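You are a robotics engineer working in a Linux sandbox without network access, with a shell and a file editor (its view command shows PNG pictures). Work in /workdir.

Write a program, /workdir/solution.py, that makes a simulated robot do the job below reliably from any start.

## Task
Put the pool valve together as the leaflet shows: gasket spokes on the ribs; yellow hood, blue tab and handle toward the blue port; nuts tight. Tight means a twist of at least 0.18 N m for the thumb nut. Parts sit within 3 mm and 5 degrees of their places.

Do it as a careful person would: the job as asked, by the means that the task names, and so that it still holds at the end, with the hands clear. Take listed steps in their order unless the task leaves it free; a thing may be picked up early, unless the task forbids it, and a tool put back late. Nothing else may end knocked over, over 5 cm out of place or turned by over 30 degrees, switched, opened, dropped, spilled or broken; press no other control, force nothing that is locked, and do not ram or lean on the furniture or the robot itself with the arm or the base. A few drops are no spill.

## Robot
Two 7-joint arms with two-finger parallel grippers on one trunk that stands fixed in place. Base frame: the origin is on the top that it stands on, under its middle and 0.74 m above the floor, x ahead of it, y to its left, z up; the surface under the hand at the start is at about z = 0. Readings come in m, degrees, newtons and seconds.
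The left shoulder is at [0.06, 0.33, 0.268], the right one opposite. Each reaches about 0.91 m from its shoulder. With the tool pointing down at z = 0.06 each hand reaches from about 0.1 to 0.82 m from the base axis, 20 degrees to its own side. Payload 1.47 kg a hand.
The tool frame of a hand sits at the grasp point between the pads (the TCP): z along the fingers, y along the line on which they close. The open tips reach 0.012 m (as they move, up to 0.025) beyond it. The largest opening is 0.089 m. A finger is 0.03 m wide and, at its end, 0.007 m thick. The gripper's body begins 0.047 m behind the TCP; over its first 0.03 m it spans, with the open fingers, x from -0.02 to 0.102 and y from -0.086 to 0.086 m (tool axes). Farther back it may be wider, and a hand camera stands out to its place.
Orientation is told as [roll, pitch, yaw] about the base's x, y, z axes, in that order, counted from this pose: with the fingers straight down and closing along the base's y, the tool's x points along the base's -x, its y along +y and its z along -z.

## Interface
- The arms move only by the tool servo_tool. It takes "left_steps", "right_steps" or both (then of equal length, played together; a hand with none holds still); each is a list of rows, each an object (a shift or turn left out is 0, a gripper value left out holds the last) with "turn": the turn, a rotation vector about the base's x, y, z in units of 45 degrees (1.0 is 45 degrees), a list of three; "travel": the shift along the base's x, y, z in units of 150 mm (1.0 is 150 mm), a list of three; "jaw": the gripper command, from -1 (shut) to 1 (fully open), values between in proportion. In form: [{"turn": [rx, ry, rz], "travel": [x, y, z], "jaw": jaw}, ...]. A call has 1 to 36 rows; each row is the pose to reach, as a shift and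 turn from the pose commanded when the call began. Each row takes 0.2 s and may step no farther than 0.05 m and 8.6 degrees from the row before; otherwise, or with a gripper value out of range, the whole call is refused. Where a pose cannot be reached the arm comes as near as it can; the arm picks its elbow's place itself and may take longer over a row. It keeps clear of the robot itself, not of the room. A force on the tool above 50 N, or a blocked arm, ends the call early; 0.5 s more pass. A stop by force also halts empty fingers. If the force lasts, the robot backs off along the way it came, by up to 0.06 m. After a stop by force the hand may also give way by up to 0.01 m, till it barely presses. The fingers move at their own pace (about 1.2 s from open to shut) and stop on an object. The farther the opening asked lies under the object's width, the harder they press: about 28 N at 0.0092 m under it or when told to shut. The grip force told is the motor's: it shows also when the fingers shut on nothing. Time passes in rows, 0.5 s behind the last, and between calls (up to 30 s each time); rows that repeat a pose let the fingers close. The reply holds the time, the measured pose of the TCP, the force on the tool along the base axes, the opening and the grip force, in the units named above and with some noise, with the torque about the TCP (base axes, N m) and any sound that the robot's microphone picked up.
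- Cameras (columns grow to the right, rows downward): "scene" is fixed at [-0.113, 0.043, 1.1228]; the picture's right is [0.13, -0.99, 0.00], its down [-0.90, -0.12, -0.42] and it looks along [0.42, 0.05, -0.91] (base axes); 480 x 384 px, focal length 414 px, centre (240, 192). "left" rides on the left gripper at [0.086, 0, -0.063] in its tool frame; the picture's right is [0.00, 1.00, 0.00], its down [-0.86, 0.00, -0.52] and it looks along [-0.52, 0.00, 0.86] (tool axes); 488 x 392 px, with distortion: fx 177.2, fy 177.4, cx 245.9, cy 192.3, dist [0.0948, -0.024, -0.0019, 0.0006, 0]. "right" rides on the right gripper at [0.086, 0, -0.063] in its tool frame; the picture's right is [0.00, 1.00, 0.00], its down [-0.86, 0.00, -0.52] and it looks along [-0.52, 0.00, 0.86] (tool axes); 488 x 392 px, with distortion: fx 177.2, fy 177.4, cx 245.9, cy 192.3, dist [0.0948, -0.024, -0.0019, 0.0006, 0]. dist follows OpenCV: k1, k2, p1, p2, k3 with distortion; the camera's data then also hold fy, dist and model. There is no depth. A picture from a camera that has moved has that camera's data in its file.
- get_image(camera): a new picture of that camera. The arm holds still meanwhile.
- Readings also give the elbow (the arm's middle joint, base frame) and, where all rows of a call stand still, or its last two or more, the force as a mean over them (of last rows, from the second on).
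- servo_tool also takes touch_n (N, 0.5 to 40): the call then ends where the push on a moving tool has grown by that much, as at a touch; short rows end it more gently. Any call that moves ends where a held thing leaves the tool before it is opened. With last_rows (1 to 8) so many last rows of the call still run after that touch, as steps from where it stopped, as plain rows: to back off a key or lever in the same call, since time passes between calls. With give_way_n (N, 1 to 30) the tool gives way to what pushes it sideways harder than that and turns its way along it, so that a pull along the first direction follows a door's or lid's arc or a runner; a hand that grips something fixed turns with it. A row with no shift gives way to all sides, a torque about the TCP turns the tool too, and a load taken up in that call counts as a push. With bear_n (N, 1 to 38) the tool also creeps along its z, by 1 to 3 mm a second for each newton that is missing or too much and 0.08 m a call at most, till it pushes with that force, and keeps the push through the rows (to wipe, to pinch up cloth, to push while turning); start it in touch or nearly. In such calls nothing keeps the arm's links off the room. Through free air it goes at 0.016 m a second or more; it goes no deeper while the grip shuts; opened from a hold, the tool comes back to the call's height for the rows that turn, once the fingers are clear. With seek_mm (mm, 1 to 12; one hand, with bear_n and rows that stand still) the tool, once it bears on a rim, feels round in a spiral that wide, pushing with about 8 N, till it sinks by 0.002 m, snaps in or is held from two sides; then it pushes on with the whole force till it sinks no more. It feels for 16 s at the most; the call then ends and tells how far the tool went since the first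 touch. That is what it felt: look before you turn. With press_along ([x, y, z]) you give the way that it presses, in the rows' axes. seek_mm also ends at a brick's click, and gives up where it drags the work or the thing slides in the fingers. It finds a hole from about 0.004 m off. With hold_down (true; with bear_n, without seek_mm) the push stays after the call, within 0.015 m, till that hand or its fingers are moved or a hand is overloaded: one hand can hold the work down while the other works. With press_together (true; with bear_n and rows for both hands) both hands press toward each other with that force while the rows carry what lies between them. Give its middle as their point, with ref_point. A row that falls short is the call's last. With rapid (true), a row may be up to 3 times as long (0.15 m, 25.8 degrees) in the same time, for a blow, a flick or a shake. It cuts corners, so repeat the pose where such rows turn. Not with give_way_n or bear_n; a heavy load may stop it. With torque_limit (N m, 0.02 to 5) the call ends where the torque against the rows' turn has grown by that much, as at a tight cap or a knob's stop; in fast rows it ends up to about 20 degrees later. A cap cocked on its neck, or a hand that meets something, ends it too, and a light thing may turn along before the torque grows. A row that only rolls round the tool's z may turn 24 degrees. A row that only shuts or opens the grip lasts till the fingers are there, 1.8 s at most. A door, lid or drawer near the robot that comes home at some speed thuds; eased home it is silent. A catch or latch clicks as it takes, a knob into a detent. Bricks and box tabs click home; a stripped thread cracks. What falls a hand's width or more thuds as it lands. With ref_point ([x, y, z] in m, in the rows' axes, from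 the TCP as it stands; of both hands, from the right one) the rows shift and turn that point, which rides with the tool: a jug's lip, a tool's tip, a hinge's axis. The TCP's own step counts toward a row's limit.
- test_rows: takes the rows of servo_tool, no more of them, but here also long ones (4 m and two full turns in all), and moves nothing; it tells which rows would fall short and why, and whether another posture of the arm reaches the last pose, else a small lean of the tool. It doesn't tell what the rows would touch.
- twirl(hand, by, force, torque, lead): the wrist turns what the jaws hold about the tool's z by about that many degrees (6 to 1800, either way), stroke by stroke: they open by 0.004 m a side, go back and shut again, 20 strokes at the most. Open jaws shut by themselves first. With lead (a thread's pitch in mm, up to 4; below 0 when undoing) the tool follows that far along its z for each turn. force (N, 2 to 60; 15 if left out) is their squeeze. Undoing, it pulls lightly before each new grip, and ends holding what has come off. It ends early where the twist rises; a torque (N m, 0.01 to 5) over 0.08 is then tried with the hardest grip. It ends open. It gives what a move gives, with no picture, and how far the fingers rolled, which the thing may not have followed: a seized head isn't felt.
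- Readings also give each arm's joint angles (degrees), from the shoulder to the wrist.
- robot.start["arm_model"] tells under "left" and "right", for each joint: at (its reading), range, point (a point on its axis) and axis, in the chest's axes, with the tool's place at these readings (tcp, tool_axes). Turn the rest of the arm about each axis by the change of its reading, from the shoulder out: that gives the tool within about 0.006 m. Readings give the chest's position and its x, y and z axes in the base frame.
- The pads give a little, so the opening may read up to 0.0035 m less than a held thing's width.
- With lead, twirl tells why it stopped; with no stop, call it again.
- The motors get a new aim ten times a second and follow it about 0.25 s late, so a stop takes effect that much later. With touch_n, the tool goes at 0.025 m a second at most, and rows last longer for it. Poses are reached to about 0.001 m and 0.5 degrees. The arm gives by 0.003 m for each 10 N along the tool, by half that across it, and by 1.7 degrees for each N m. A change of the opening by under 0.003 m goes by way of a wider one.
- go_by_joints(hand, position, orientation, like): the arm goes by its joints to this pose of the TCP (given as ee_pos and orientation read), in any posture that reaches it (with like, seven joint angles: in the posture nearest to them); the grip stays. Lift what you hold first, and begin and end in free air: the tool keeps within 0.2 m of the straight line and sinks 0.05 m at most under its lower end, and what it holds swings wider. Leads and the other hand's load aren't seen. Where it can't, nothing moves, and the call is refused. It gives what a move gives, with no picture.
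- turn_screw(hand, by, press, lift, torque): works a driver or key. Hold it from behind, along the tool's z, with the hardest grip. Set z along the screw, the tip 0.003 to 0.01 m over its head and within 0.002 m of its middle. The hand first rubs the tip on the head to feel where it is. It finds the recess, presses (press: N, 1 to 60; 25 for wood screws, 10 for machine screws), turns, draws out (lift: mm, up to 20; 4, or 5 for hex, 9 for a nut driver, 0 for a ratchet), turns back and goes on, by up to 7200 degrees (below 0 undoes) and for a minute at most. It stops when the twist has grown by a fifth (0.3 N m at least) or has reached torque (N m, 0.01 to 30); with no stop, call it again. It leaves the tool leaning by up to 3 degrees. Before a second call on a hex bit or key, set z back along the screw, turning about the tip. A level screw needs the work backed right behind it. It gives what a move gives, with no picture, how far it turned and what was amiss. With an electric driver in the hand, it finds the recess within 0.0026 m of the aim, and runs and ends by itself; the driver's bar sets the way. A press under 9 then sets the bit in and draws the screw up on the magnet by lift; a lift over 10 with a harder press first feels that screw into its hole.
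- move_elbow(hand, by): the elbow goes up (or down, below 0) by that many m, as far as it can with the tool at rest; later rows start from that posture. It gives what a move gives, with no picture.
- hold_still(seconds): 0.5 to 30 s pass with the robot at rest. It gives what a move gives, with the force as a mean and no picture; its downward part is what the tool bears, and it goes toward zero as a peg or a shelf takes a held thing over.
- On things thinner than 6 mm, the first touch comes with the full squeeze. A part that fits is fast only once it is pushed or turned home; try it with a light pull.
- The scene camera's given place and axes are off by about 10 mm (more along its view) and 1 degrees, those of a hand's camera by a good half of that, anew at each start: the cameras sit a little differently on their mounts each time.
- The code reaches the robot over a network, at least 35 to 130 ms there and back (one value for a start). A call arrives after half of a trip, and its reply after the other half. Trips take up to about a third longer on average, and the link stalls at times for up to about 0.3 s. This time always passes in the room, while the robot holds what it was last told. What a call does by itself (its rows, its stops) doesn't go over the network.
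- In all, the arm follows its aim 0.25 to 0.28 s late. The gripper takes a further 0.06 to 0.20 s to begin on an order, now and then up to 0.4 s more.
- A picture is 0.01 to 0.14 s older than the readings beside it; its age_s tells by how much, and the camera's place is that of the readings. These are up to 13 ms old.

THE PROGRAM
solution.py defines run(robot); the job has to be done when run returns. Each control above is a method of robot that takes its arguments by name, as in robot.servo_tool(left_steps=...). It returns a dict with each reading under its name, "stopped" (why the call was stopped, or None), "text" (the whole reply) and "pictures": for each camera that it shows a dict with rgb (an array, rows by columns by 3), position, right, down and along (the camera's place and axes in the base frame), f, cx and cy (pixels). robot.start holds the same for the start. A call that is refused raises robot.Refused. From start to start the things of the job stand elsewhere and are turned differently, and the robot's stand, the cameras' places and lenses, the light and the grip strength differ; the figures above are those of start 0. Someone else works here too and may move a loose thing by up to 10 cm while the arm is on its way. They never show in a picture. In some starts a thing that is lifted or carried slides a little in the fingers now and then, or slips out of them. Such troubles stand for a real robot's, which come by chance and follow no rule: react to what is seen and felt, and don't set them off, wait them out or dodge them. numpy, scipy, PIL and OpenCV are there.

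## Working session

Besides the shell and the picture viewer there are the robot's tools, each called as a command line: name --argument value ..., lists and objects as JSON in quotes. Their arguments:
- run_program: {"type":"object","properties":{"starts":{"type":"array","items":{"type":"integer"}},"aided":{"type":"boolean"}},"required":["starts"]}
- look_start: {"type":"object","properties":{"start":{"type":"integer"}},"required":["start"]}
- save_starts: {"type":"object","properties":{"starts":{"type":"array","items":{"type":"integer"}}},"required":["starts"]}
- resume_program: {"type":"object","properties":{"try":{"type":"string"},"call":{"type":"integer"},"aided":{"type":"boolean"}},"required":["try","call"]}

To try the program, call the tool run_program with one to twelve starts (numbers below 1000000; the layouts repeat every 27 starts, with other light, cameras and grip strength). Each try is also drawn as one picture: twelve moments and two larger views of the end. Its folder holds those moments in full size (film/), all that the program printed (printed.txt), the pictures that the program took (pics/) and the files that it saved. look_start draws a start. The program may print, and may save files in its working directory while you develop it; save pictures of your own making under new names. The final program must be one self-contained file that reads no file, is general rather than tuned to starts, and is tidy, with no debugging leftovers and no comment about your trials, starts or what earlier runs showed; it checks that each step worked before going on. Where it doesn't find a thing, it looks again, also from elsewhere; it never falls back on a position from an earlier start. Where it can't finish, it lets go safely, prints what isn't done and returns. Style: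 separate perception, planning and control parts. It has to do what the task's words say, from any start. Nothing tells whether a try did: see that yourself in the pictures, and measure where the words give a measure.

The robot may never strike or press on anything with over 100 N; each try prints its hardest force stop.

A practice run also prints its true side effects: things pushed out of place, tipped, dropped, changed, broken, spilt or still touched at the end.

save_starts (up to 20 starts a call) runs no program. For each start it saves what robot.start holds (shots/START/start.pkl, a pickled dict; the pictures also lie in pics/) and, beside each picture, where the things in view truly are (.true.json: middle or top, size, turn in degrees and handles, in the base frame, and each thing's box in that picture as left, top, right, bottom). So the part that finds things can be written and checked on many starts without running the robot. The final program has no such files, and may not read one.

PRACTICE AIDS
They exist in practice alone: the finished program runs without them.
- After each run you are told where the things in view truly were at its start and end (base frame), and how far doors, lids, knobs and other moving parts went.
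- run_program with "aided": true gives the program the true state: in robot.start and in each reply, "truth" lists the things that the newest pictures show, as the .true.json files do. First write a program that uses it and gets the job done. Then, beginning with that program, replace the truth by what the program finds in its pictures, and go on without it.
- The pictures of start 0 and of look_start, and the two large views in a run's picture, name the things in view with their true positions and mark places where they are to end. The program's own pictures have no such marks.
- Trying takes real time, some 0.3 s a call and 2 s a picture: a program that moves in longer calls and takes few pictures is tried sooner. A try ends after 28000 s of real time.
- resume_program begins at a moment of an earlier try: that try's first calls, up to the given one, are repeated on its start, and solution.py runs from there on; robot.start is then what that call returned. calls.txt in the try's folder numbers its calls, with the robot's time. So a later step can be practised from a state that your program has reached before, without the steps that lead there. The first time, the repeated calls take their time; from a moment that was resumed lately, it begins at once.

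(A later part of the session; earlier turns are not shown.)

```bash
cd /workdir; s(){ grep "FAULT\|find\|track\|SETBACK\|choose\|at grip\|clasp\|STEP" runs/037_start$1/notes.txt | sed -E 's/stopped in row [0-9]+ \([a-z]+ hand\): the force.*/TOUCH/; s/ +/ /g' | cut -c1-175; }; echo 181; s 181 | awk '/FAULT drop/{c++} c>=4' | head -60; echo 187;  s 187 | awk '/slipped/{c++} c>=2' | head -60
```

```text
181
 408.9 FAULT drop nut (376.6 418.5 107.0 y-53.6 t63.2) 0.2793 
 410.0 SETBACK let go on purpose 
 421.5 find nut [0.3707 0.4137 0.1108] 0.4327 (283.9 443.8 -0.3 y0.3 t0.8) 
 430.4 track nut 0.4925 (292.6 452.1 12.4 y-52.3 t90.0) 2 
 430.4 choose nut (292.6 452.1 12.6 y-52.3 t90.0) table 3.492 left (285.9 446.9 29.7 y-52.3 t180.0) 
 444.5 track nut 0.442 (291.8 451.8 11.6 y-49.7 t88.1) 4 
 456.2 at grip [ 0.53 0.96 17.54] TOUCH
 459.2 SETBACK the fingers missed the nut 
 462.0 choose nut (291.8 451.8 12.4 y-49.7 t88.1) table 4.189 left (283.5 444.7 29.7 y40.3 t178.1) 
 477.5 track nut 0.5193 (283.8 444.9 0.1 y0.1 t1.3) 2 
 477.5 choose nut (283.8 444.9 0.2 y0.0 t1.3) to_seat 1.991 left (284.2 445.5 29.6 y80.0 t178.7) 
 486.4 track nut 0.5434 (292.2 452.4 11.9 y-50.6 t89.2) 4 
 486.4 choose nut (292.2 452.4 12.5 y-50.6 t89.2) table 4.196 left (283.5 445.3 29.7 y39.4 t179.2) 
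 503.7 track nut 0.5724 (292.4 453.1 12.5 y-49.3 t87.5) 4 
 514.4 at grip [ 0.61 1.47 16.73] TOUCH
 517.5 SETBACK the fingers missed the nut 
 520.4 choose nut (292.4 453.1 12.5 y-49.3 t87.5) table 5.108 left (286.6 448.1 30.0 y-49.3 t177.5) 
 532.6 track nut 0.4648 (292.6 452.3 12.6 y-52.0 t89.8) 2 
 540.8 at grip [-1.17 0.18 17.39] TOUCH
 543.5 SETBACK the fingers missed the nut 
 546.5 choose nut (292.6 452.3 12.6 y-52.0 t89.8) table 5.213 left (290.3 441.6 33.8 y-52.1 t152.0) 
 559.6 track nut 0.3667 (285.4 443.2 -0.0 y-1.0 t0.2) 2 
 559.6 choose nut (285.4 443.2 0.0 y-0.0 t0.2) to_seat 2.083 left (285.3 443.2 29.5 y80.0 t179.8) 
 573.3 track nut 0.4579 (283.0 444.7 -0.2 y-1.0 t1.9) 4 
 584.4 at grip [ 0.71 -0.47 15.09] TOUCH
 587.2 SETBACK the fingers missed the nut 
 590.1 choose nut (283.0 444.7 0.2 y0.0 t1.9) to_seat 3.46 right (284.7 435.9 33.6 y99.8 t150.2) 
 606.7 track nut 0.4802 (292.1 436.1 11.8 y-143.8 t90.0) 2 
 606.7 choose nut (292.1 436.1 12.6 y-143.8 t90.0) to_seat 6.916 left (281.2 451.0 33.7 y-53.8 t152.0) 
 634.9 track nut 0.5011 (291.9 452.7 11.8 y-50.5 t90.3) 4 
 634.9 choose nut (291.9 452.7 12.7 y-50.5 t90.3) table 5.174 left (289.7 441.8 33.8 y-50.3 t152.0) 
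 658.5 track nut 0.4853 (291.7 452.6 12.3 y-50.4 t90.8) 4 
 673.1 at grip [ 0.7 -2.02 6.68] TOUCH
 675.8 SETBACK the fingers missed the nut 
 678.6 choose nut (291.7 452.6 12.8 y-50.4 t90.8) table 5.645 left (288.0 449.5 33.9 y39.6 t152.8) 
 693.0 track nut 0.6096 (291.9 452.1 12.2 y-48.8 t91.0) 2 
 699.3 at grip [ 5.13 5.99 16.58] TOUCH
 702.4 SETBACK the fingers missed the nut 
 705.3 choose nut (291.9 452.1 12.9 y-48.8 t91.0) table 5.895 left (280.6 451.5 33.9 y-49.4 t152.0) 
 726.3 track nut 0.5421 (291.7 452.5 12.2 y-50.1 t90.7) 2 
 734.8 at grip [-6.13 6.46 16.9 ] TOUCH
 737.9 SETBACK the fingers missed the nut 
 740.8 choose nut (291.7 452.5 12.8 y-50.1 t90.7) table 5.938 left (282.8 445.0 29.6 y39.9 t179.3) 
 753.5 track nut 0.4981 (283.4 445.3 0.3 y-0.8 t1.6) 2 
 753.5 choose nut (283.4 445.3 0.3 y0.0 t1.6) to_seat 3.446 left (284.0 452.4 32.7 y90.3 t163.8) 
 766.1 track nut 0.5357 (291.7 452.7 12.7 y-47.8 t90.7) 4 
 766.1 choose nut (291.7 452.7 12.8 y-47.8 t90.7) table 5.962 left (283.0 444.8 29.6 y42.2 t179.3) 
 784.0 track nut 0.5095 (291.8 452.5 12.1 y-49.4 t90.2) 4 
 795.2 at grip [ 0.4 -1.82 16.8 ] TOUCH
 798.2 SETBACK the fingers missed the nut 
 801.0 choose nut (291.8 452.5 12.7 y-49.4 t90.2) table 6.71 left (289.8 441.6 33.8 y-49.3 t152.0) 
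 if self.scene.track(thing, *views, arm.look()) < FAINT:
 if _CLOCK[0] - _STEP[0] > globals().get('CAP', 330): raise SystemError('step too long')
187
 465.1 SETBACK the nut slipped out of the fingers 
 474.6 find nut [ 0.5601 -0.1859 0.2457] 0.5044 (454.0 -269.4 -1.9 y-0.8 t0.9) | err [ 3. 1.5 -2.4] true y49 t180
 485.8 track nut 0.5426 (451.6 -271.4 16.0 y1.0 t179.3) 2 | err [ 0.6 -0.3 -1.5] true y49 t180
 485.8 choose nut (451.6 -271.4 17.2 y180.0 t179.3) to_other_hand 9.346 left (440.1 -271.5 29.5 y-0.6 t134.5) | err [ 0.6 -0.3 -0.3] true y49 t180
 503.5 track nut 0.5387 (451.6 -271.4 16.1 y-6.3 t179.2) 4 | err [ 0.6 -0.3 -1.4] true y49 t180
 514.5 at grip [-11.25 -0.65 12.33] TOUCH
 517.4 SETBACK the fingers missed the nut 
 520.5 choose nut (451.6 -271.4 17.2 y180.0 t179.2) to_other_hand 10.52 left (440.1 -271.5 29.6 y-0.7 t134.6) | err [ 0.6 -0.3 -0.3] true y49 t180
 531.4 track nut 0.4552 (457.2 -260.7 14.3 y-26.5 t89.5) 2 | err [1.4 2.7 5.3] true y48 t180
 531.4 choose nut (457.2 -260.7 14.3 y-26.5 t89.5) to_seat 5.19 right (444.4 -286.4 31.8 y63.5 t135.5) | err [1.4 2.7 5.3] true y48 t180
 550.7 track nut 0.4493 (461.3 -262.7 12.5 y-46.1 t91.2) 4 | err [3.1 2.4 3.3] true y48 t180
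 550.7 choose nut (461.3 -262.7 12.9 y-46.1 t91.2) to_seat 5.206 right (440.3 -282.9 29.7 y43.9 t133.8) | err [3.1 2.4 3.8] true y48 t180
 568.4 track nut 0.3935 (457.7 -260.4 12.0 y-26.0 t91.1) 4 | err [1.9 3. 2.9] true y48 t180
 568.4 choose nut (457.7 -260.4 12.9 y-26.0 t91.1) to_seat 5.049 right (444.9 -286.6 29.7 y64.0 t133.9) | err [1.9 3. 3.8] true y48 t180
 589.8 track nut 0.4479 (462.5 -261.3 12.5 y-43.6 t92.3) 4 | err [4.7 3.6 3.1] true y48 t180
 589.8 choose nut (462.5 -261.3 13.3 y-43.6 t92.3) to_seat 5.221 right (442.2 -282.6 29.4 y46.4 t132.7) | err [4.7 3.6 3.9] true y48 t180
 609.3 track nut 0.3985 (461.0 -259.8 12.9 y-41.6 t91.8) 4 | err [3.4 4.8 3.6] true y48 t180
 623.7 at grip [ -9.73 -11.43 13.57] TOUCH
 626.7 SETBACK the fingers missed the nut 
 630.0 choose nut (461.0 -259.8 13.1 y-41.6 t91.8) to_seat 6.647 right (448.3 -274.1 33.6 y48.4 t150.2) | err [3.4 4.8 3.9] true y48 t180
 639.8 track nut 0.4714 (453.7 -257.4 13.7 y-2.2 t89.2) 2 | err [0.4 4.1 4.9] true y49 t180
 639.8 choose nut (453.7 -257.4 13.7 y-2.2 t89.2) to_seat 5.788 right (452.6 -285.9 31.5 y87.8 t135.8) | err [0.4 4.1 4.9] true y49 t180
 654.9 track nut 0.4694 (453.1 -268.9 -0.7 y-1.9 t0.4) 4 | err [ 0.1 1.2 -1.2] true y49 t180
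 654.9 choose nut (453.1 -268.9 0.1 y-0.0 t0.4) to_seat 0.2676 right (453.1 -268.7 29.5 y10.0 t179.6) | err [ 0.1 1.2 -0.4] true y49 t180
 675.0 track nut 0.507 (459.3 -257.8 11.6 y-24.2 t92.6) 4 | err [2.9 4.5 2.2] true y49 t180
 675.0 choose nut (459.3 -257.8 13.4 y-24.2 t92.6) to_seat 5.964 right (447.2 -284.7 29.3 y65.8 t132.4) | err [2.9 4.5 4. ] true y49 t180
 691.2 track nut 0.4937 (459.8 -257.7 11.9 y-24.0 t92.6) 4 | err [3.3 4.6 2.6] true y49 t180
 706.4 at grip [ -9.76 -25.34 24.95] TOUCH
 709.3 SETBACK the fingers missed the nut 
 712.5 choose nut (459.8 -257.7 13.3 y-24.0 t92.6) to_seat 6.799 right (451.9 -275.4 33.6 y66.0 t149.4) | err [3.3 4.6 4. ] true y49 t180
 722.3 track nut 0.48 (453.9 -268.1 -0.4 y-6.9 t1.0) 2 | err [ 0.8 1. -0.9] true y49 t180
 722.3 choose nut (453.9 -268.1 0.1 y-0.0 t1.0) to_seat 0.2849 right (453.7 -267.7 29.6 y10.0 t179.0) | err [ 0.8 1. -0.4] true y49 t180
 735.4 track nut 0.5512 (453.6 -268.5 16.8 y-3.2 t179.4) 4 | err [ 0.5 0.5 -0.7] true y49 t180
 735.4 choose nut (453.6 -268.5 17.1 y180.0 t179.4) to_other_hand 10.67 left (442.4 -268.5 29.7 y-0.2 t135.6) | err [ 0.5 0.5 -0.4] true y49 t180
 759.6 track nut 0.5513 (453.6 -268.6 16.7 y-3.6 t179.3) 4 | err [ 0.5 0.5 -0.8] true y49 t180
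 775.4 at grip [-5.97 0.39 6.23] TOUCH
 778.6 SETBACK the fingers missed the nut 
 781.9 choose nut (453.6 -268.6 17.2 y180.0 t179.3) to_table_unturned 1.423 right (453.5 -268.5 27.0 y10.0 t180.0) | err [ 0.5 0.5 -0.3] true y49 t180
 796.4 track nut 0.5029 (456.7 -266.3 16.5 y14.8 t178.0) 2 | err [ 0.4 -0.1 -1. ] true y47 t180
 804.4 at grip [ 0.07 -0.04 17.45] TOUCH
 807.8 SETBACK the fingers missed the nut 
 811.0 choose nut (456.7 -266.3 17.4 y180.0 t178.0) to_table_unturned 1.244 right (456.4 -266.1 27.0 y-40.0 t180.0) | err [ 0.4 -0.1 -0.1] true y47 t180
 819.7 track nut 0.5581 (456.5 -266.1 16.1 y-14.4 t178.6) 2 | err [ 0.3 -0.1 -1.4] true y47 t180
 828.6 at grip [ 0.3968 -0.5016 0.1321] None 
 834.2 clasp nut 0.0284 0.02519 [ 0.69 -0.11 0.77] 
 845.9 choose nut (541.6 -390.5 19.2 y180.0 t178.4) to_other_hand 9.176 right (541.9 -401.8 31.7 y88.5 t135.5) | err [ 3.3 -1.6 -56.3] true y74 t173
 857.7 track nut 0.4303 (538.8 -389.7 17.5 y-8.3 t178.9) 2 | err [-0.4 0.3 -0. ] true y70 t180
 866.4 at grip [ 0.87 -15.1 15.85] TOUCH
 869.6 SETBACK the fingers missed the nut 
 872.7 choose nut (538.8 -389.7 17.5 y180.0 t178.9) to_other_hand 9.468 right (527.7 -389.6 30.1 y0.1 t136.1) | err [-0.4 0.3 -0. ] true y70 t180
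 883.3 track nut 0.5591 (539.0 -389.2 15.5 y-6.8 t179.5) 2 | err [ 1. -0.2 -2. ] true y70 t180
 894.0 at grip [ 0.2886 -0.2646 0.6076] None 
 899.6 clasp nut 0.0271 0.0252 [0.68 0.71 1.27] 
 902.7 SETBACK the fingers missed the nut 
 907.0 choose nut (539.0 -389.2 17.1 y180.0 t179.5) to_other_hand 10.8 right (538.9 -400.5 29.6 y90.4 t135.2) | err [ 1. -0.2 -0.4] true y70 t180
 923.8 track nut 0.4513 (537.3 -387.3 17.2 y-1.7 t179.6) 2 | err [ 0.2 0.7 -0.3] true y66 t180
 931.5 at grip [ 0.88 -14.24 13.05] TOUCH
 934.8 SETBACK the fingers missed the nut 
 937.9 choose nut (537.3 -387.3 17.2 y180.0 t179.6) to_other_hand 11 right (526.0 -387.4 29.8 y-0.3 t135.3) | err [ 0.2 0.7 -0.3] true y66 t180
 949.0 track nut 0.6029 (536.9 -387.0 16.4 y-2.2 t179.6) 2 | err [-0.1 -0. -1.1] true y66 t180
```

```bash
cd /workdir && s(){ grep "FAULT\|find\|track\|SETBACK\|choose\|at grip\|clasp\|STEP" runs/037_start$1/notes.txt | sed -E 's/stopped in row [0-9]+ \([a-z]+ hand\): the force.*/TOUCH/; s/ +/ /g' | cut -c1-175; }; echo 185; s 185 | awk '/FAULT drop/{c++} c>=2' | head -110; echo 188;  s 188 | awk '/FAULT drop/{c++} c==2' | head -50
```

```text
185
 169.4 FAULT drop nut (461.6 -119.8 131.5 y16.6 t80.2) 0.2372 | err [0.6 0. 1.9] true y-158 t78
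 170.6 SETBACK let go on purpose 
 185.7 find nut [ 0.4586 -0.112 0.1329] 0.5036 (413.6 -165.1 6.5 y49.8 t48.7) | err [ 0.5 -0.2 1.1] true y-145 t47
 196.8 track nut 0.5593 (412.4 -165.5 4.8 y54.0 t48.5) 2 | err [-0.4 -0.2 -0.5] true y-145 t47
 196.8 choose nut (412.4 -165.5 5.6 y54.1 t48.5) to_seat 2.995 right (429.4 -173.3 35.1 y-51.2 t163.7) | err [-0.4 -0.2 0.2] true y-145 t47
 208.0 track nut 0.5441 (412.5 -165.5 5.0 y53.6 t48.5) 4 | err [-0.4 -0.3 -0.4] true y-145 t47
 217.0 at grip [ 8.01 2.14 28.92] TOUCH
 219.7 SETBACK the fingers missed the nut 
 222.4 choose nut (412.5 -165.5 5.6 y53.8 t48.5) to_seat 4.295 right (429.4 -176.2 33.7 y-45.6 t158.7) | err [-0.4 -0.3 0.3] true y-145 t47
 231.4 track nut 0.5613 (412.4 -164.9 5.6 y51.6 t50.1) 2 | err [-0.5 0. 0.1] true y-145 t47
 238.8 at grip [11.74 -5.14 30.37] TOUCH
 241.8 SETBACK the fingers missed the nut 
 244.3 choose nut (412.4 -164.9 5.8 y51.6 t50.1) to_seat 5.34 right (421.0 -171.7 37.6 y141.6 t174.9) | err [-0.5 0. 0.3] true y-145 t47
 253.6 track nut 0.589 (419.4 -169.5 0.5 y-0.3 t0.5) 2 | err [ 1.4 -0.4 -2. ] true y-145 t47
 253.6 choose nut (419.4 -169.5 0.5 y-0.0 t0.5) to_seat 0.2997 right (419.3 -169.3 30.0 y40.0 t179.5) | err [ 1.4 -0.4 -2. ] true y-145 t47
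 268.1 track nut 0.564 (412.5 -165.0 5.3 y51.4 t48.7) 4 | err [-0.5 -0. -0.1] true y-145 t47
 268.1 choose nut (412.5 -165.0 5.6 y51.6 t48.7) to_seat 5.071 right (420.5 -171.4 37.7 y141.6 t176.3) | err [-0.5 -0. 0.2] true y-145 t47
 280.3 track nut 0.5544 (412.5 -164.9 5.1 y50.7 t49.0) 4 | err [-0.5 0.1 -0.4] true y-145 t47
 289.7 at grip [-0.14 0.21 1.07] None 
 291.1 clasp nut 0.024 0.0252 [-0.26 -0.06 0.28] 
 307.4 STEP 6 nut after call 165 
 307.4 choose nut (573.1 -306.0 0.4 y0.0 t0.3) to_seat 0.1861 right (573.1 -306.1 29.9 y-0.0 t179.7) | err [ 0.1 2. -0.1] true y-32 t0
 317.0 track nut 0.8684 (572.7 -307.5 -0.4 y-5.4 t0.6) 2 | err [-0.4 0.5 -0.9] true y-32 t0
 325.0 at grip [-0.1417 0.1455 -0.0535] None 
 326.3 clasp nut 0.0251 0.0252 [-0.13 -0.02 0.24] 
 331.1 FAULT drop nut (480.8 -97.9 178.1 y28.3 t9.2) 0.1689 | err [ 87.4 -43.6 78.5] true y113 t0
 332.4 SETBACK let go on purpose 
 340.7 find nut [ 0.4804 -0.0966 0.1865] 0.6477 (396.9 -167.0 2.8 y0.4 t0.9) | err [ 2. 1.1 -1.7] true y-111 t152
 340.7 choose nut (396.9 -167.0 2.8 y0.0 t0.9) to_seat 1.44 right (399.3 -164.4 33.8 y50.1 t172.2) | err [ 2. 1.1 -1.7] true y-111 t152
 351.3 track cover 0.9972 (335.2 -243.6 -0.3 y90.2 t0.1) 2 | err [ 0.2 -0.4 -1.1] true y90 t0
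 351.3 track nut 0.609 (395.7 -167.5 0.1 y3.0 t0.3) 2 | err [ 0.7 0.5 -4.4] true y-111 t152
 358.6 at grip [-0.0323 -0.6744 0.4638] None 
 360.0 clasp nut 0.0239 0.0252 [ 0.21 -0.44 0.59] 
 363.3 FAULT drop nut (400.0 -164.2 80.4 y-0.3 t9.2) 0.2686 | err [ 4. 2.9 75.8] true y-111 t152
 364.5 SETBACK let go on purpose 
 376.1 find nut [ 0.399 -0.1651 0.0888] 0.4685 (362.4 -87.5 13.6 y45.5 t90.1) | err [ 4.4 -2.5 4.6] true y-57 t180
 379.8 track nut 0.436 (371.8 -100.8 12.6 y-153.1 t90.3) 1 | err [ 3.9 -2.2 3.6] true y-57 t180
 394.3 find nut [ 0.34 -0.0001 -0. ] 0.1652 (437.3 -193.3 13.0 y112.8 t91.4) | err [ 81.2 -99. 3.8] true y-57 t180
 408.2 find nut [ 0.45 -0.232 0. ] 0.5675 (367.3 -94.7 -0.7 y4.8 t0.5) | err [ 3.3 -3.7 -1.2] true y-57 t180
 408.2 choose nut (367.3 -94.7 0.1 y-0.0 t0.5) to_table_unturned 5.82 right (378.9 -99.0 30.8 y-20.0 t140.0) | err [ 3.3 -3.7 -0.4] true y-57 t180
 421.6 track nut 0.7457 (364.8 -91.1 17.3 y3.5 t179.5) 2 | err [ 0.7 -0.2 -0.2] true y-57 t180
 421.6 choose nut (327.1 -411.4 0.6 y-0.0 t1.3) to_seat 1.002 right (326.6 -411.8 30.1 y-20.0 t178.7) | err [2. 1.5 0.1] true y69 t0
 431.6 track nut 0.8384 (325.0 -412.3 0.0 y8.0 t0.1) 2 | err [ 0. 0.7 -0.5] true y69 t0
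 438.7 at grip [-0.7044 -0.3383 -0.291 ] None 
 440.0 clasp nut 0.0259 0.0252 [-0.01 -0.02 -0.19] 
 457.2 STEP 7 nut after call 254 
 457.2 choose nut (317.5 -482.5 1.0 y-0.0 t1.0) to_seat 1.009 right (317.2 -482.9 30.5 y-30.0 t179.0) | err [2.4 1.4 0.5] true y-90 t0
 467.8 track nut 0.7672 (314.8 -484.3 0.0 y4.6 t0.8) 2 | err [-0.1 -0.2 -0.5] true y-90 t0
 474.9 at grip [-0.4036 -0.4665 0.0205] None 
 476.2 clasp nut 0.0242 0.0252 [-0.3 0.08 0.5 ] 
 481.6 FAULT drop nut (462.5 -291.5 180.8 y35.7 t24.8) 0.3162 | err [ 66.1 -239.5 80.5] true y113 t0
 482.5 SETBACK let go on purpose 
 490.8 find nut [ 0.4591 -0.2925 0.1885] 0.7538 (531.8 -464.0 0.0 y-0.2 t1.0) | err [-0. -1.1 -3.5] true y152 t90
 490.8 choose nut (531.8 -464.0 0.1 y0.0 t1.0) to_seat 0.1631 right (532.3 -464.2 29.6 y-20.0 t179.0) | err [-0. -1.1 -3.4] true y152 t90
 499.9 track nut 0.7542 (536.4 -454.7 12.2 y-25.4 t89.3) 2 | err [0.7 0.6 0.3] true y152 t90
 499.9 choose nut (536.4 -454.7 12.5 y-25.4 t89.3) to_seat 5.374 right (528.6 -471.2 33.8 y64.6 t152.7) | err [0.7 0.6 0.6] true y152 t90
 510.1 track nut 0.7285 (536.5 -454.7 12.4 y-26.0 t90.1) 4 | err [0.8 0.7 0.4] true y152 t90
 517.9 at grip [-0.4067 0.9184 -0.5962] None 
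 519.2 clasp nut 0.0242 0.0252 [-0.09 0.3 -0.06] 
 524.4 FAULT drop nut (460.4 -94.3 166.8 y13.9 t33.1) 0.1584 | err [ 70.8 -44.4 65.9] true y113 t0
 525.6 SETBACK let go on purpose 
 536.4 find nut [ 0.4638 -0.0974 0.1739] 0.5433 (399.9 -88.1 12.3 y-134.4 t89.6) | err [ 3.8 -5.1 1.3] true y-103 t47
 551.6 track nut 0.6028 (391.8 -82.0 0.4 y0.2 t1.2) 2 | err [ 2. -5.1 -2.1] true y-103 t47
 551.6 choose nut (391.8 -82.0 0.4 y0.0 t1.2) to_seat 3.881 right (399.1 -86.4 33.8 y-29.8 t150.9) | err [ 2. -5.1 -2.1] true y-103 t47
 567.5 track nut 0.6316 (391.9 -81.3 -0.0 y-5.3 t2.7) 4 | err [ 1.9 -4.7 -2.6] true y-103 t47
 579.3 at grip [0.0814 0.0684 0.0338] None 
 580.8 clasp nut 0.0151 0.0252 [ 0.01 -1.73 4.75] 
 584.8 SETBACK the fingers missed the nut 
 587.9 choose nut (391.9 -81.3 0.4 y0.0 t2.7) to_seat 5.379 right (399.6 -85.5 33.7 y-18.8 t150.5) | err [ 1.9 -4.7 -2.2] true y-103 t47
 595.3 track nut 0.6985 (393.2 -76.3 14.5 y-7.3 t89.2) 2 | err [ 4.1 -2.7 2.6] true y156 t90
 595.3 choose nut (393.2 -76.3 14.5 y-7.3 t89.2) to_table_unturned 5.321 left (400.0 -88.2 36.3 y-20.0 t160.0) | err [ 4.1 -2.7 2.6] true y156 t90
 612.8 track nut 0.6778 (394.9 -76.1 13.3 y-13.1 t89.6) 4 | err [ 5. -2.4 1.3] true y156 t90
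 624.7 at grip [-0.2275 0.0558 0.3072] None 
 626.3 clasp nut 0.0171 0.02099 [ 0.21 -0.04 -0.01] 
 638.1 choose nut (215.8 -84.5 13.7 y-43.2 t89.6) table 2.247 left (210.1 -90.6 30.9 y-43.2 t179.6) | err [ 4. -5.7 -54.2] true y126 t90
 659.6 track nut 0.6521 (213.6 -79.6 12.1 y-50.8 t88.9) 2 | err [0. 0. 0.2] true y127 t90
 667.9 at grip [ 0.1945 -0.1323 -0.3411] None 
 669.3 clasp nut 0.017 0.017 [ 0.12 -0.06 0. ] 
 670.8 SETBACK the nut slipped out of the fingers 
 687.5 find nut [ 0.2059 -0.0852 0.0706] 0.5845 (219.0 -102.3 0.0 y-1.1 t0.6) | err [-0.9 -1.2 -3.5] true y129 t90
 703.4 track nut 0.6556 (227.0 -94.9 11.4 y-48.8 t91.6) 2 | err [ 0.6 0.5 -0.8] true y129 t90
 703.4 choose nut (227.0 -94.9 13.1 y-48.8 t91.6) table 2.537 left (220.2 -100.8 29.9 y-48.8 t178.4) | err [0.6 0.5 0.8] true y129 t90
 733.3 track nut 0.6284 (226.4 -95.2 11.6 y-51.0 t89.7) 4 | err [-0.2 0.4 -0.4] true y129 t90
 744.0 at grip [-0.5004 -0.3615 -0.0104] None 
 745.3 clasp nut 0.0174 0.017 [-0.08 -0.1 0.23] 
 755.6 choose nut (216.1 -115.6 12.6 y-60.4 t90.0) table 2.077 left (208.7 -119.8 29.7 y-60.4 t180.0) | err [ -2.3 1.2 -57.4] true y121 t90
 775.9 track nut 0.6016 (216.3 -116.4 12.0 y-63.3 t88.4) 2 | err [ 0.7 -0.2 0.2] true y119 t90
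 783.8 at grip [-0.3934 -0.0301 0.4455] None 
 785.2 clasp nut 0.0169 0.017 [-0.14 -0.19 -0.1 ] 
 795.0 choose nut (216.9 -115.3 12.7 y-59.8 t90.3) table 2.084 left (209.5 -119.6 29.7 y-59.8 t179.7) | err [ -1.5 -0.6 -57.4] true y120 t90
 813.9 track nut 0.608 (216.7 -116.4 11.8 y-62.7 t88.6) 2 | err [ 1.1 -0.3 -0. ] true y119 t90
 822.8 at grip [ 0.1372 -0.4075 0.9512] None 
 824.1 clasp nut 0.0168 0.017 [-0.06 0.16 -0.01] 
 833.8 choose nut (217.8 -116.2 12.8 y-60.1 t90.0) table 2.078 left (210.4 -120.5 29.9 y-60.1 t180.0) | err [ 1.5 -0.4 -56.2] true y120 t90
 852.5 track nut 0.6004 (217.3 -116.5 11.1 y-63.5 t89.1) 2 | err [ 0.7 -0.3 -0.7] true y119 t90
 863.0 at grip [ 0.0575 0.3951 -0.0332] None 
 864.5 clasp nut 0.0172 0.017 [0.02 0.07 0.14] 
 874.3 choose nut (217.4 -115.7 13.0 y-59.8 t90.2) table 2.081 left (210.0 -120.0 30.1 y-59.8 t179.8) | err [ 1.1 -0. -56. ] true y119 t90
 892.7 track nut 0.6038 (216.8 -115.6 11.8 y-63.1 t88.3) 2 | err [0.2 0.6 0. ] true y119 t90
 899.8 at grip [0.5315 0.094 0.1407] None 
 900.9 clasp nut 0.0171 0.017 [ 0.09 -0.05 0.21] 
 910.6 choose nut (216.7 -116.2 12.9 y-59.9 t90.0) table 2.078 left (209.4 -120.4 30.0 y-59.9 t180.0) | err [ -1.6 0.6 -58.1] true y120 t90
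 929.0 track nut 0.63 (216.6 -117.9 11.7 y-64.2 t87.9) 2 | err [-0. 0.4 -0. ] true y118 t90
 939.2 at grip [0.2753 0.8707 0.0317] None 
 940.5 clasp nut 0.0173 0.017 [-0.14 0.09 -0.15] 
 950.2 choose nut (218.5 -116.1 12.6 y-59.9 t89.8) table 2.081 left (211.2 -120.3 29.7 y-59.9 t179.8) | err [ 1.2 -1.3 -56.4] true y119 t90
 969.3 track nut 0.6051 (218.3 -117.3 12.3 y-63.7 t88.9) 2 | err [ 0.7 -0.1 0.5] true y119 t90
 976.3 at grip [ 0.0223 0.2448 -0.1389] None 
 977.7 clasp nut 0.0168 0.017 [ 0. -0.11 0.11] 
 if _CLOCK[0] - _STEP[0] > globals().get('CAP', 330): raise SystemError('step too long')
188
 154.4 FAULT drop nut (544.6 -20.2 80.7 y-0.2 t6.8) 0.3212 | err [-1.6 0.4 80.2] true y-48 t0
 155.8 SETBACK let go on purpose 
 168.2 find nut [ 0.5454 -0.0196 0.0892] 0.6524 (513.6 -66.8 17.0 y6.1 t179.1) | err [-0.2 0.2 -0.5] true y-35 t180
 168.2 choose nut (513.6 -66.8 17.2 y180.0 t179.1) to_table_unturned 3.713 right (522.4 -61.8 27.0 y30.0 t180.0) | err [-0.2 0.2 -0.3] true y-35 t180
 176.0 track nut 0.6818 (513.7 -67.0 17.0 y4.2 t178.1) 2 | err [-0.1 -0.2 -0.5] true y-35 t180
 181.6 at grip [ 0.54 -0.56 30.83] TOUCH
 184.3 SETBACK the fingers missed the nut 
 187.1 choose nut (513.7 -67.0 17.4 y180.0 t178.1) to_table_unturned 4.703 right (523.7 -69.0 27.0 y170.0 t180.0) | err [-0.1 -0.2 -0.1] true y-35 t180
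 195.6 track nut 0.5277 (514.3 -66.7 -0.9 y0.8 t0.9) 2 | err [ 0.3 0.2 -1.4] true y-34 t180
 195.6 choose nut (514.3 -66.7 0.1 y-0.0 t0.9) to_seat 4.489 right (514.1 -67.1 29.6 y-10.0 t179.1) | err [ 0.3 0.2 -0.4] true y-34 t180
 208.1 track nut 0.5687 (514.5 -67.2 -1.3 y-0.7 t0.9) 4 | err [ 0.4 -0.2 -1.8] true y-34 t180
 216.8 at grip [ 0.44 -0.91 27.7 ] TOUCH
 219.6 SETBACK the fingers missed the nut 
 222.3 choose nut (514.5 -67.2 0.1 y-0.0 t0.9) to_seat 4.67 right (514.1 -67.4 29.6 y80.0 t179.1) | err [ 0.4 -0.2 -0.4] true y-34 t180
 229.5 track nut 0.6639 (514.6 -67.1 17.0 y11.9 t179.7) 2 | err [ 0.6 -0.1 -0.5] true y-34 t180
 229.5 choose nut (514.6 -67.1 17.1 y180.0 t179.7) to_table_unturned 5.133 right (523.3 -62.1 27.0 y30.0 t180.0) | err [ 0.6 -0.1 -0.4] true y-34 t180
 238.6 track nut 0.654 (514.4 -66.8 17.3 y3.0 t177.8) 4 | err [ 0.7 -0. -0.2] true y-34 t180
 245.2 at grip [-0.89 0.64 30.94] TOUCH
 248.4 SETBACK the fingers missed the nut 
 251.1 choose nut (514.4 -66.8 17.5 y180.0 t177.8) to_table_unturned 5.582 right (514.8 -67.0 27.0 y80.0 t180.0) | err [ 0.7 -0. -0. ] true y-34 t180
 258.7 track nut 0.6946 (514.6 -67.1 17.0 y7.9 t179.7) 2 | err [ 0.5 -0.2 -0.5] true y-34 t180
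 264.3 at grip [ 0.51 -0.95 30.35] TOUCH
 267.4 SETBACK the fingers missed the nut 
 269.9 choose nut (514.6 -67.1 17.1 y180.0 t179.7) to_table_unturned 5.703 right (514.5 -67.2 27.0 y-50.0 t180.0) | err [ 0.5 -0.2 -0.4] true y-34 t180
 278.2 track nut 0.6528 (515.0 -67.3 16.6 y-20.5 t178.9) 2 | err [-0.2 -0.3 -0.9] true y-34 t180
 283.7 at grip [-0.01 0.48 30.34] TOUCH
 286.8 SETBACK the fingers missed the nut 
 289.5 choose nut (515.0 -67.3 17.2 y180.0 t178.9) to_table_unturned 5.736 right (524.7 -69.0 27.0 y170.0 t180.0) | err [-0.2 -0.3 -0.3] true y-34 t180
 300.2 track nut 0.5381 (515.3 -66.8 17.6 y7.9 t178.4) 2 | err [ 0.3 -0. 0.1] true y-34 t180
 309.7 at grip [ 0.4421 -0.8509 -0.3639] None 
 310.9 clasp nut 0.0241 0.02513 [ 0. -0.19 -0.11] 
 324.7 choose nut (369.0 -230.5 0.2 y-0.0 t1.3) to_seat 0.4544 left (368.4 -230.8 29.7 y-60.0 t178.7) | err [-0.2 0.4 -0.3] true y-162 t0
 338.0 track nut 0.8274 (368.4 -231.0 -0.3 y7.4 t0.6) 2 | err [-0.6 0.1 -0.8] true y-162 t0
 347.4 at grip [ 0.4352 -0.1207 -0.2582] None 
 348.8 clasp nut 0.0251 0.0252 [0.17 0.09 0.13] 
 365.5 STEP 6 nut after call 205 
 365.5 choose nut (592.6 -171.8 0.1 y0.0 t1.0) to_seat 0.8757 right (590.3 -172.8 31.3 y20.0 t174.0) | err [-0.3 -1.8 -0.4] true y58 t0
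 377.8 track nut 0.844 (592.9 -170.8 -0.6 y-8.5 t0.8) 2 | err [-0. -0.7 -1.1] true y58 t0
 384.1 at grip [0.46 0.65 1.23] None 
 385.4 clasp nut 0.0258 0.0252 [-0.11 -0.14 0. ] 
```

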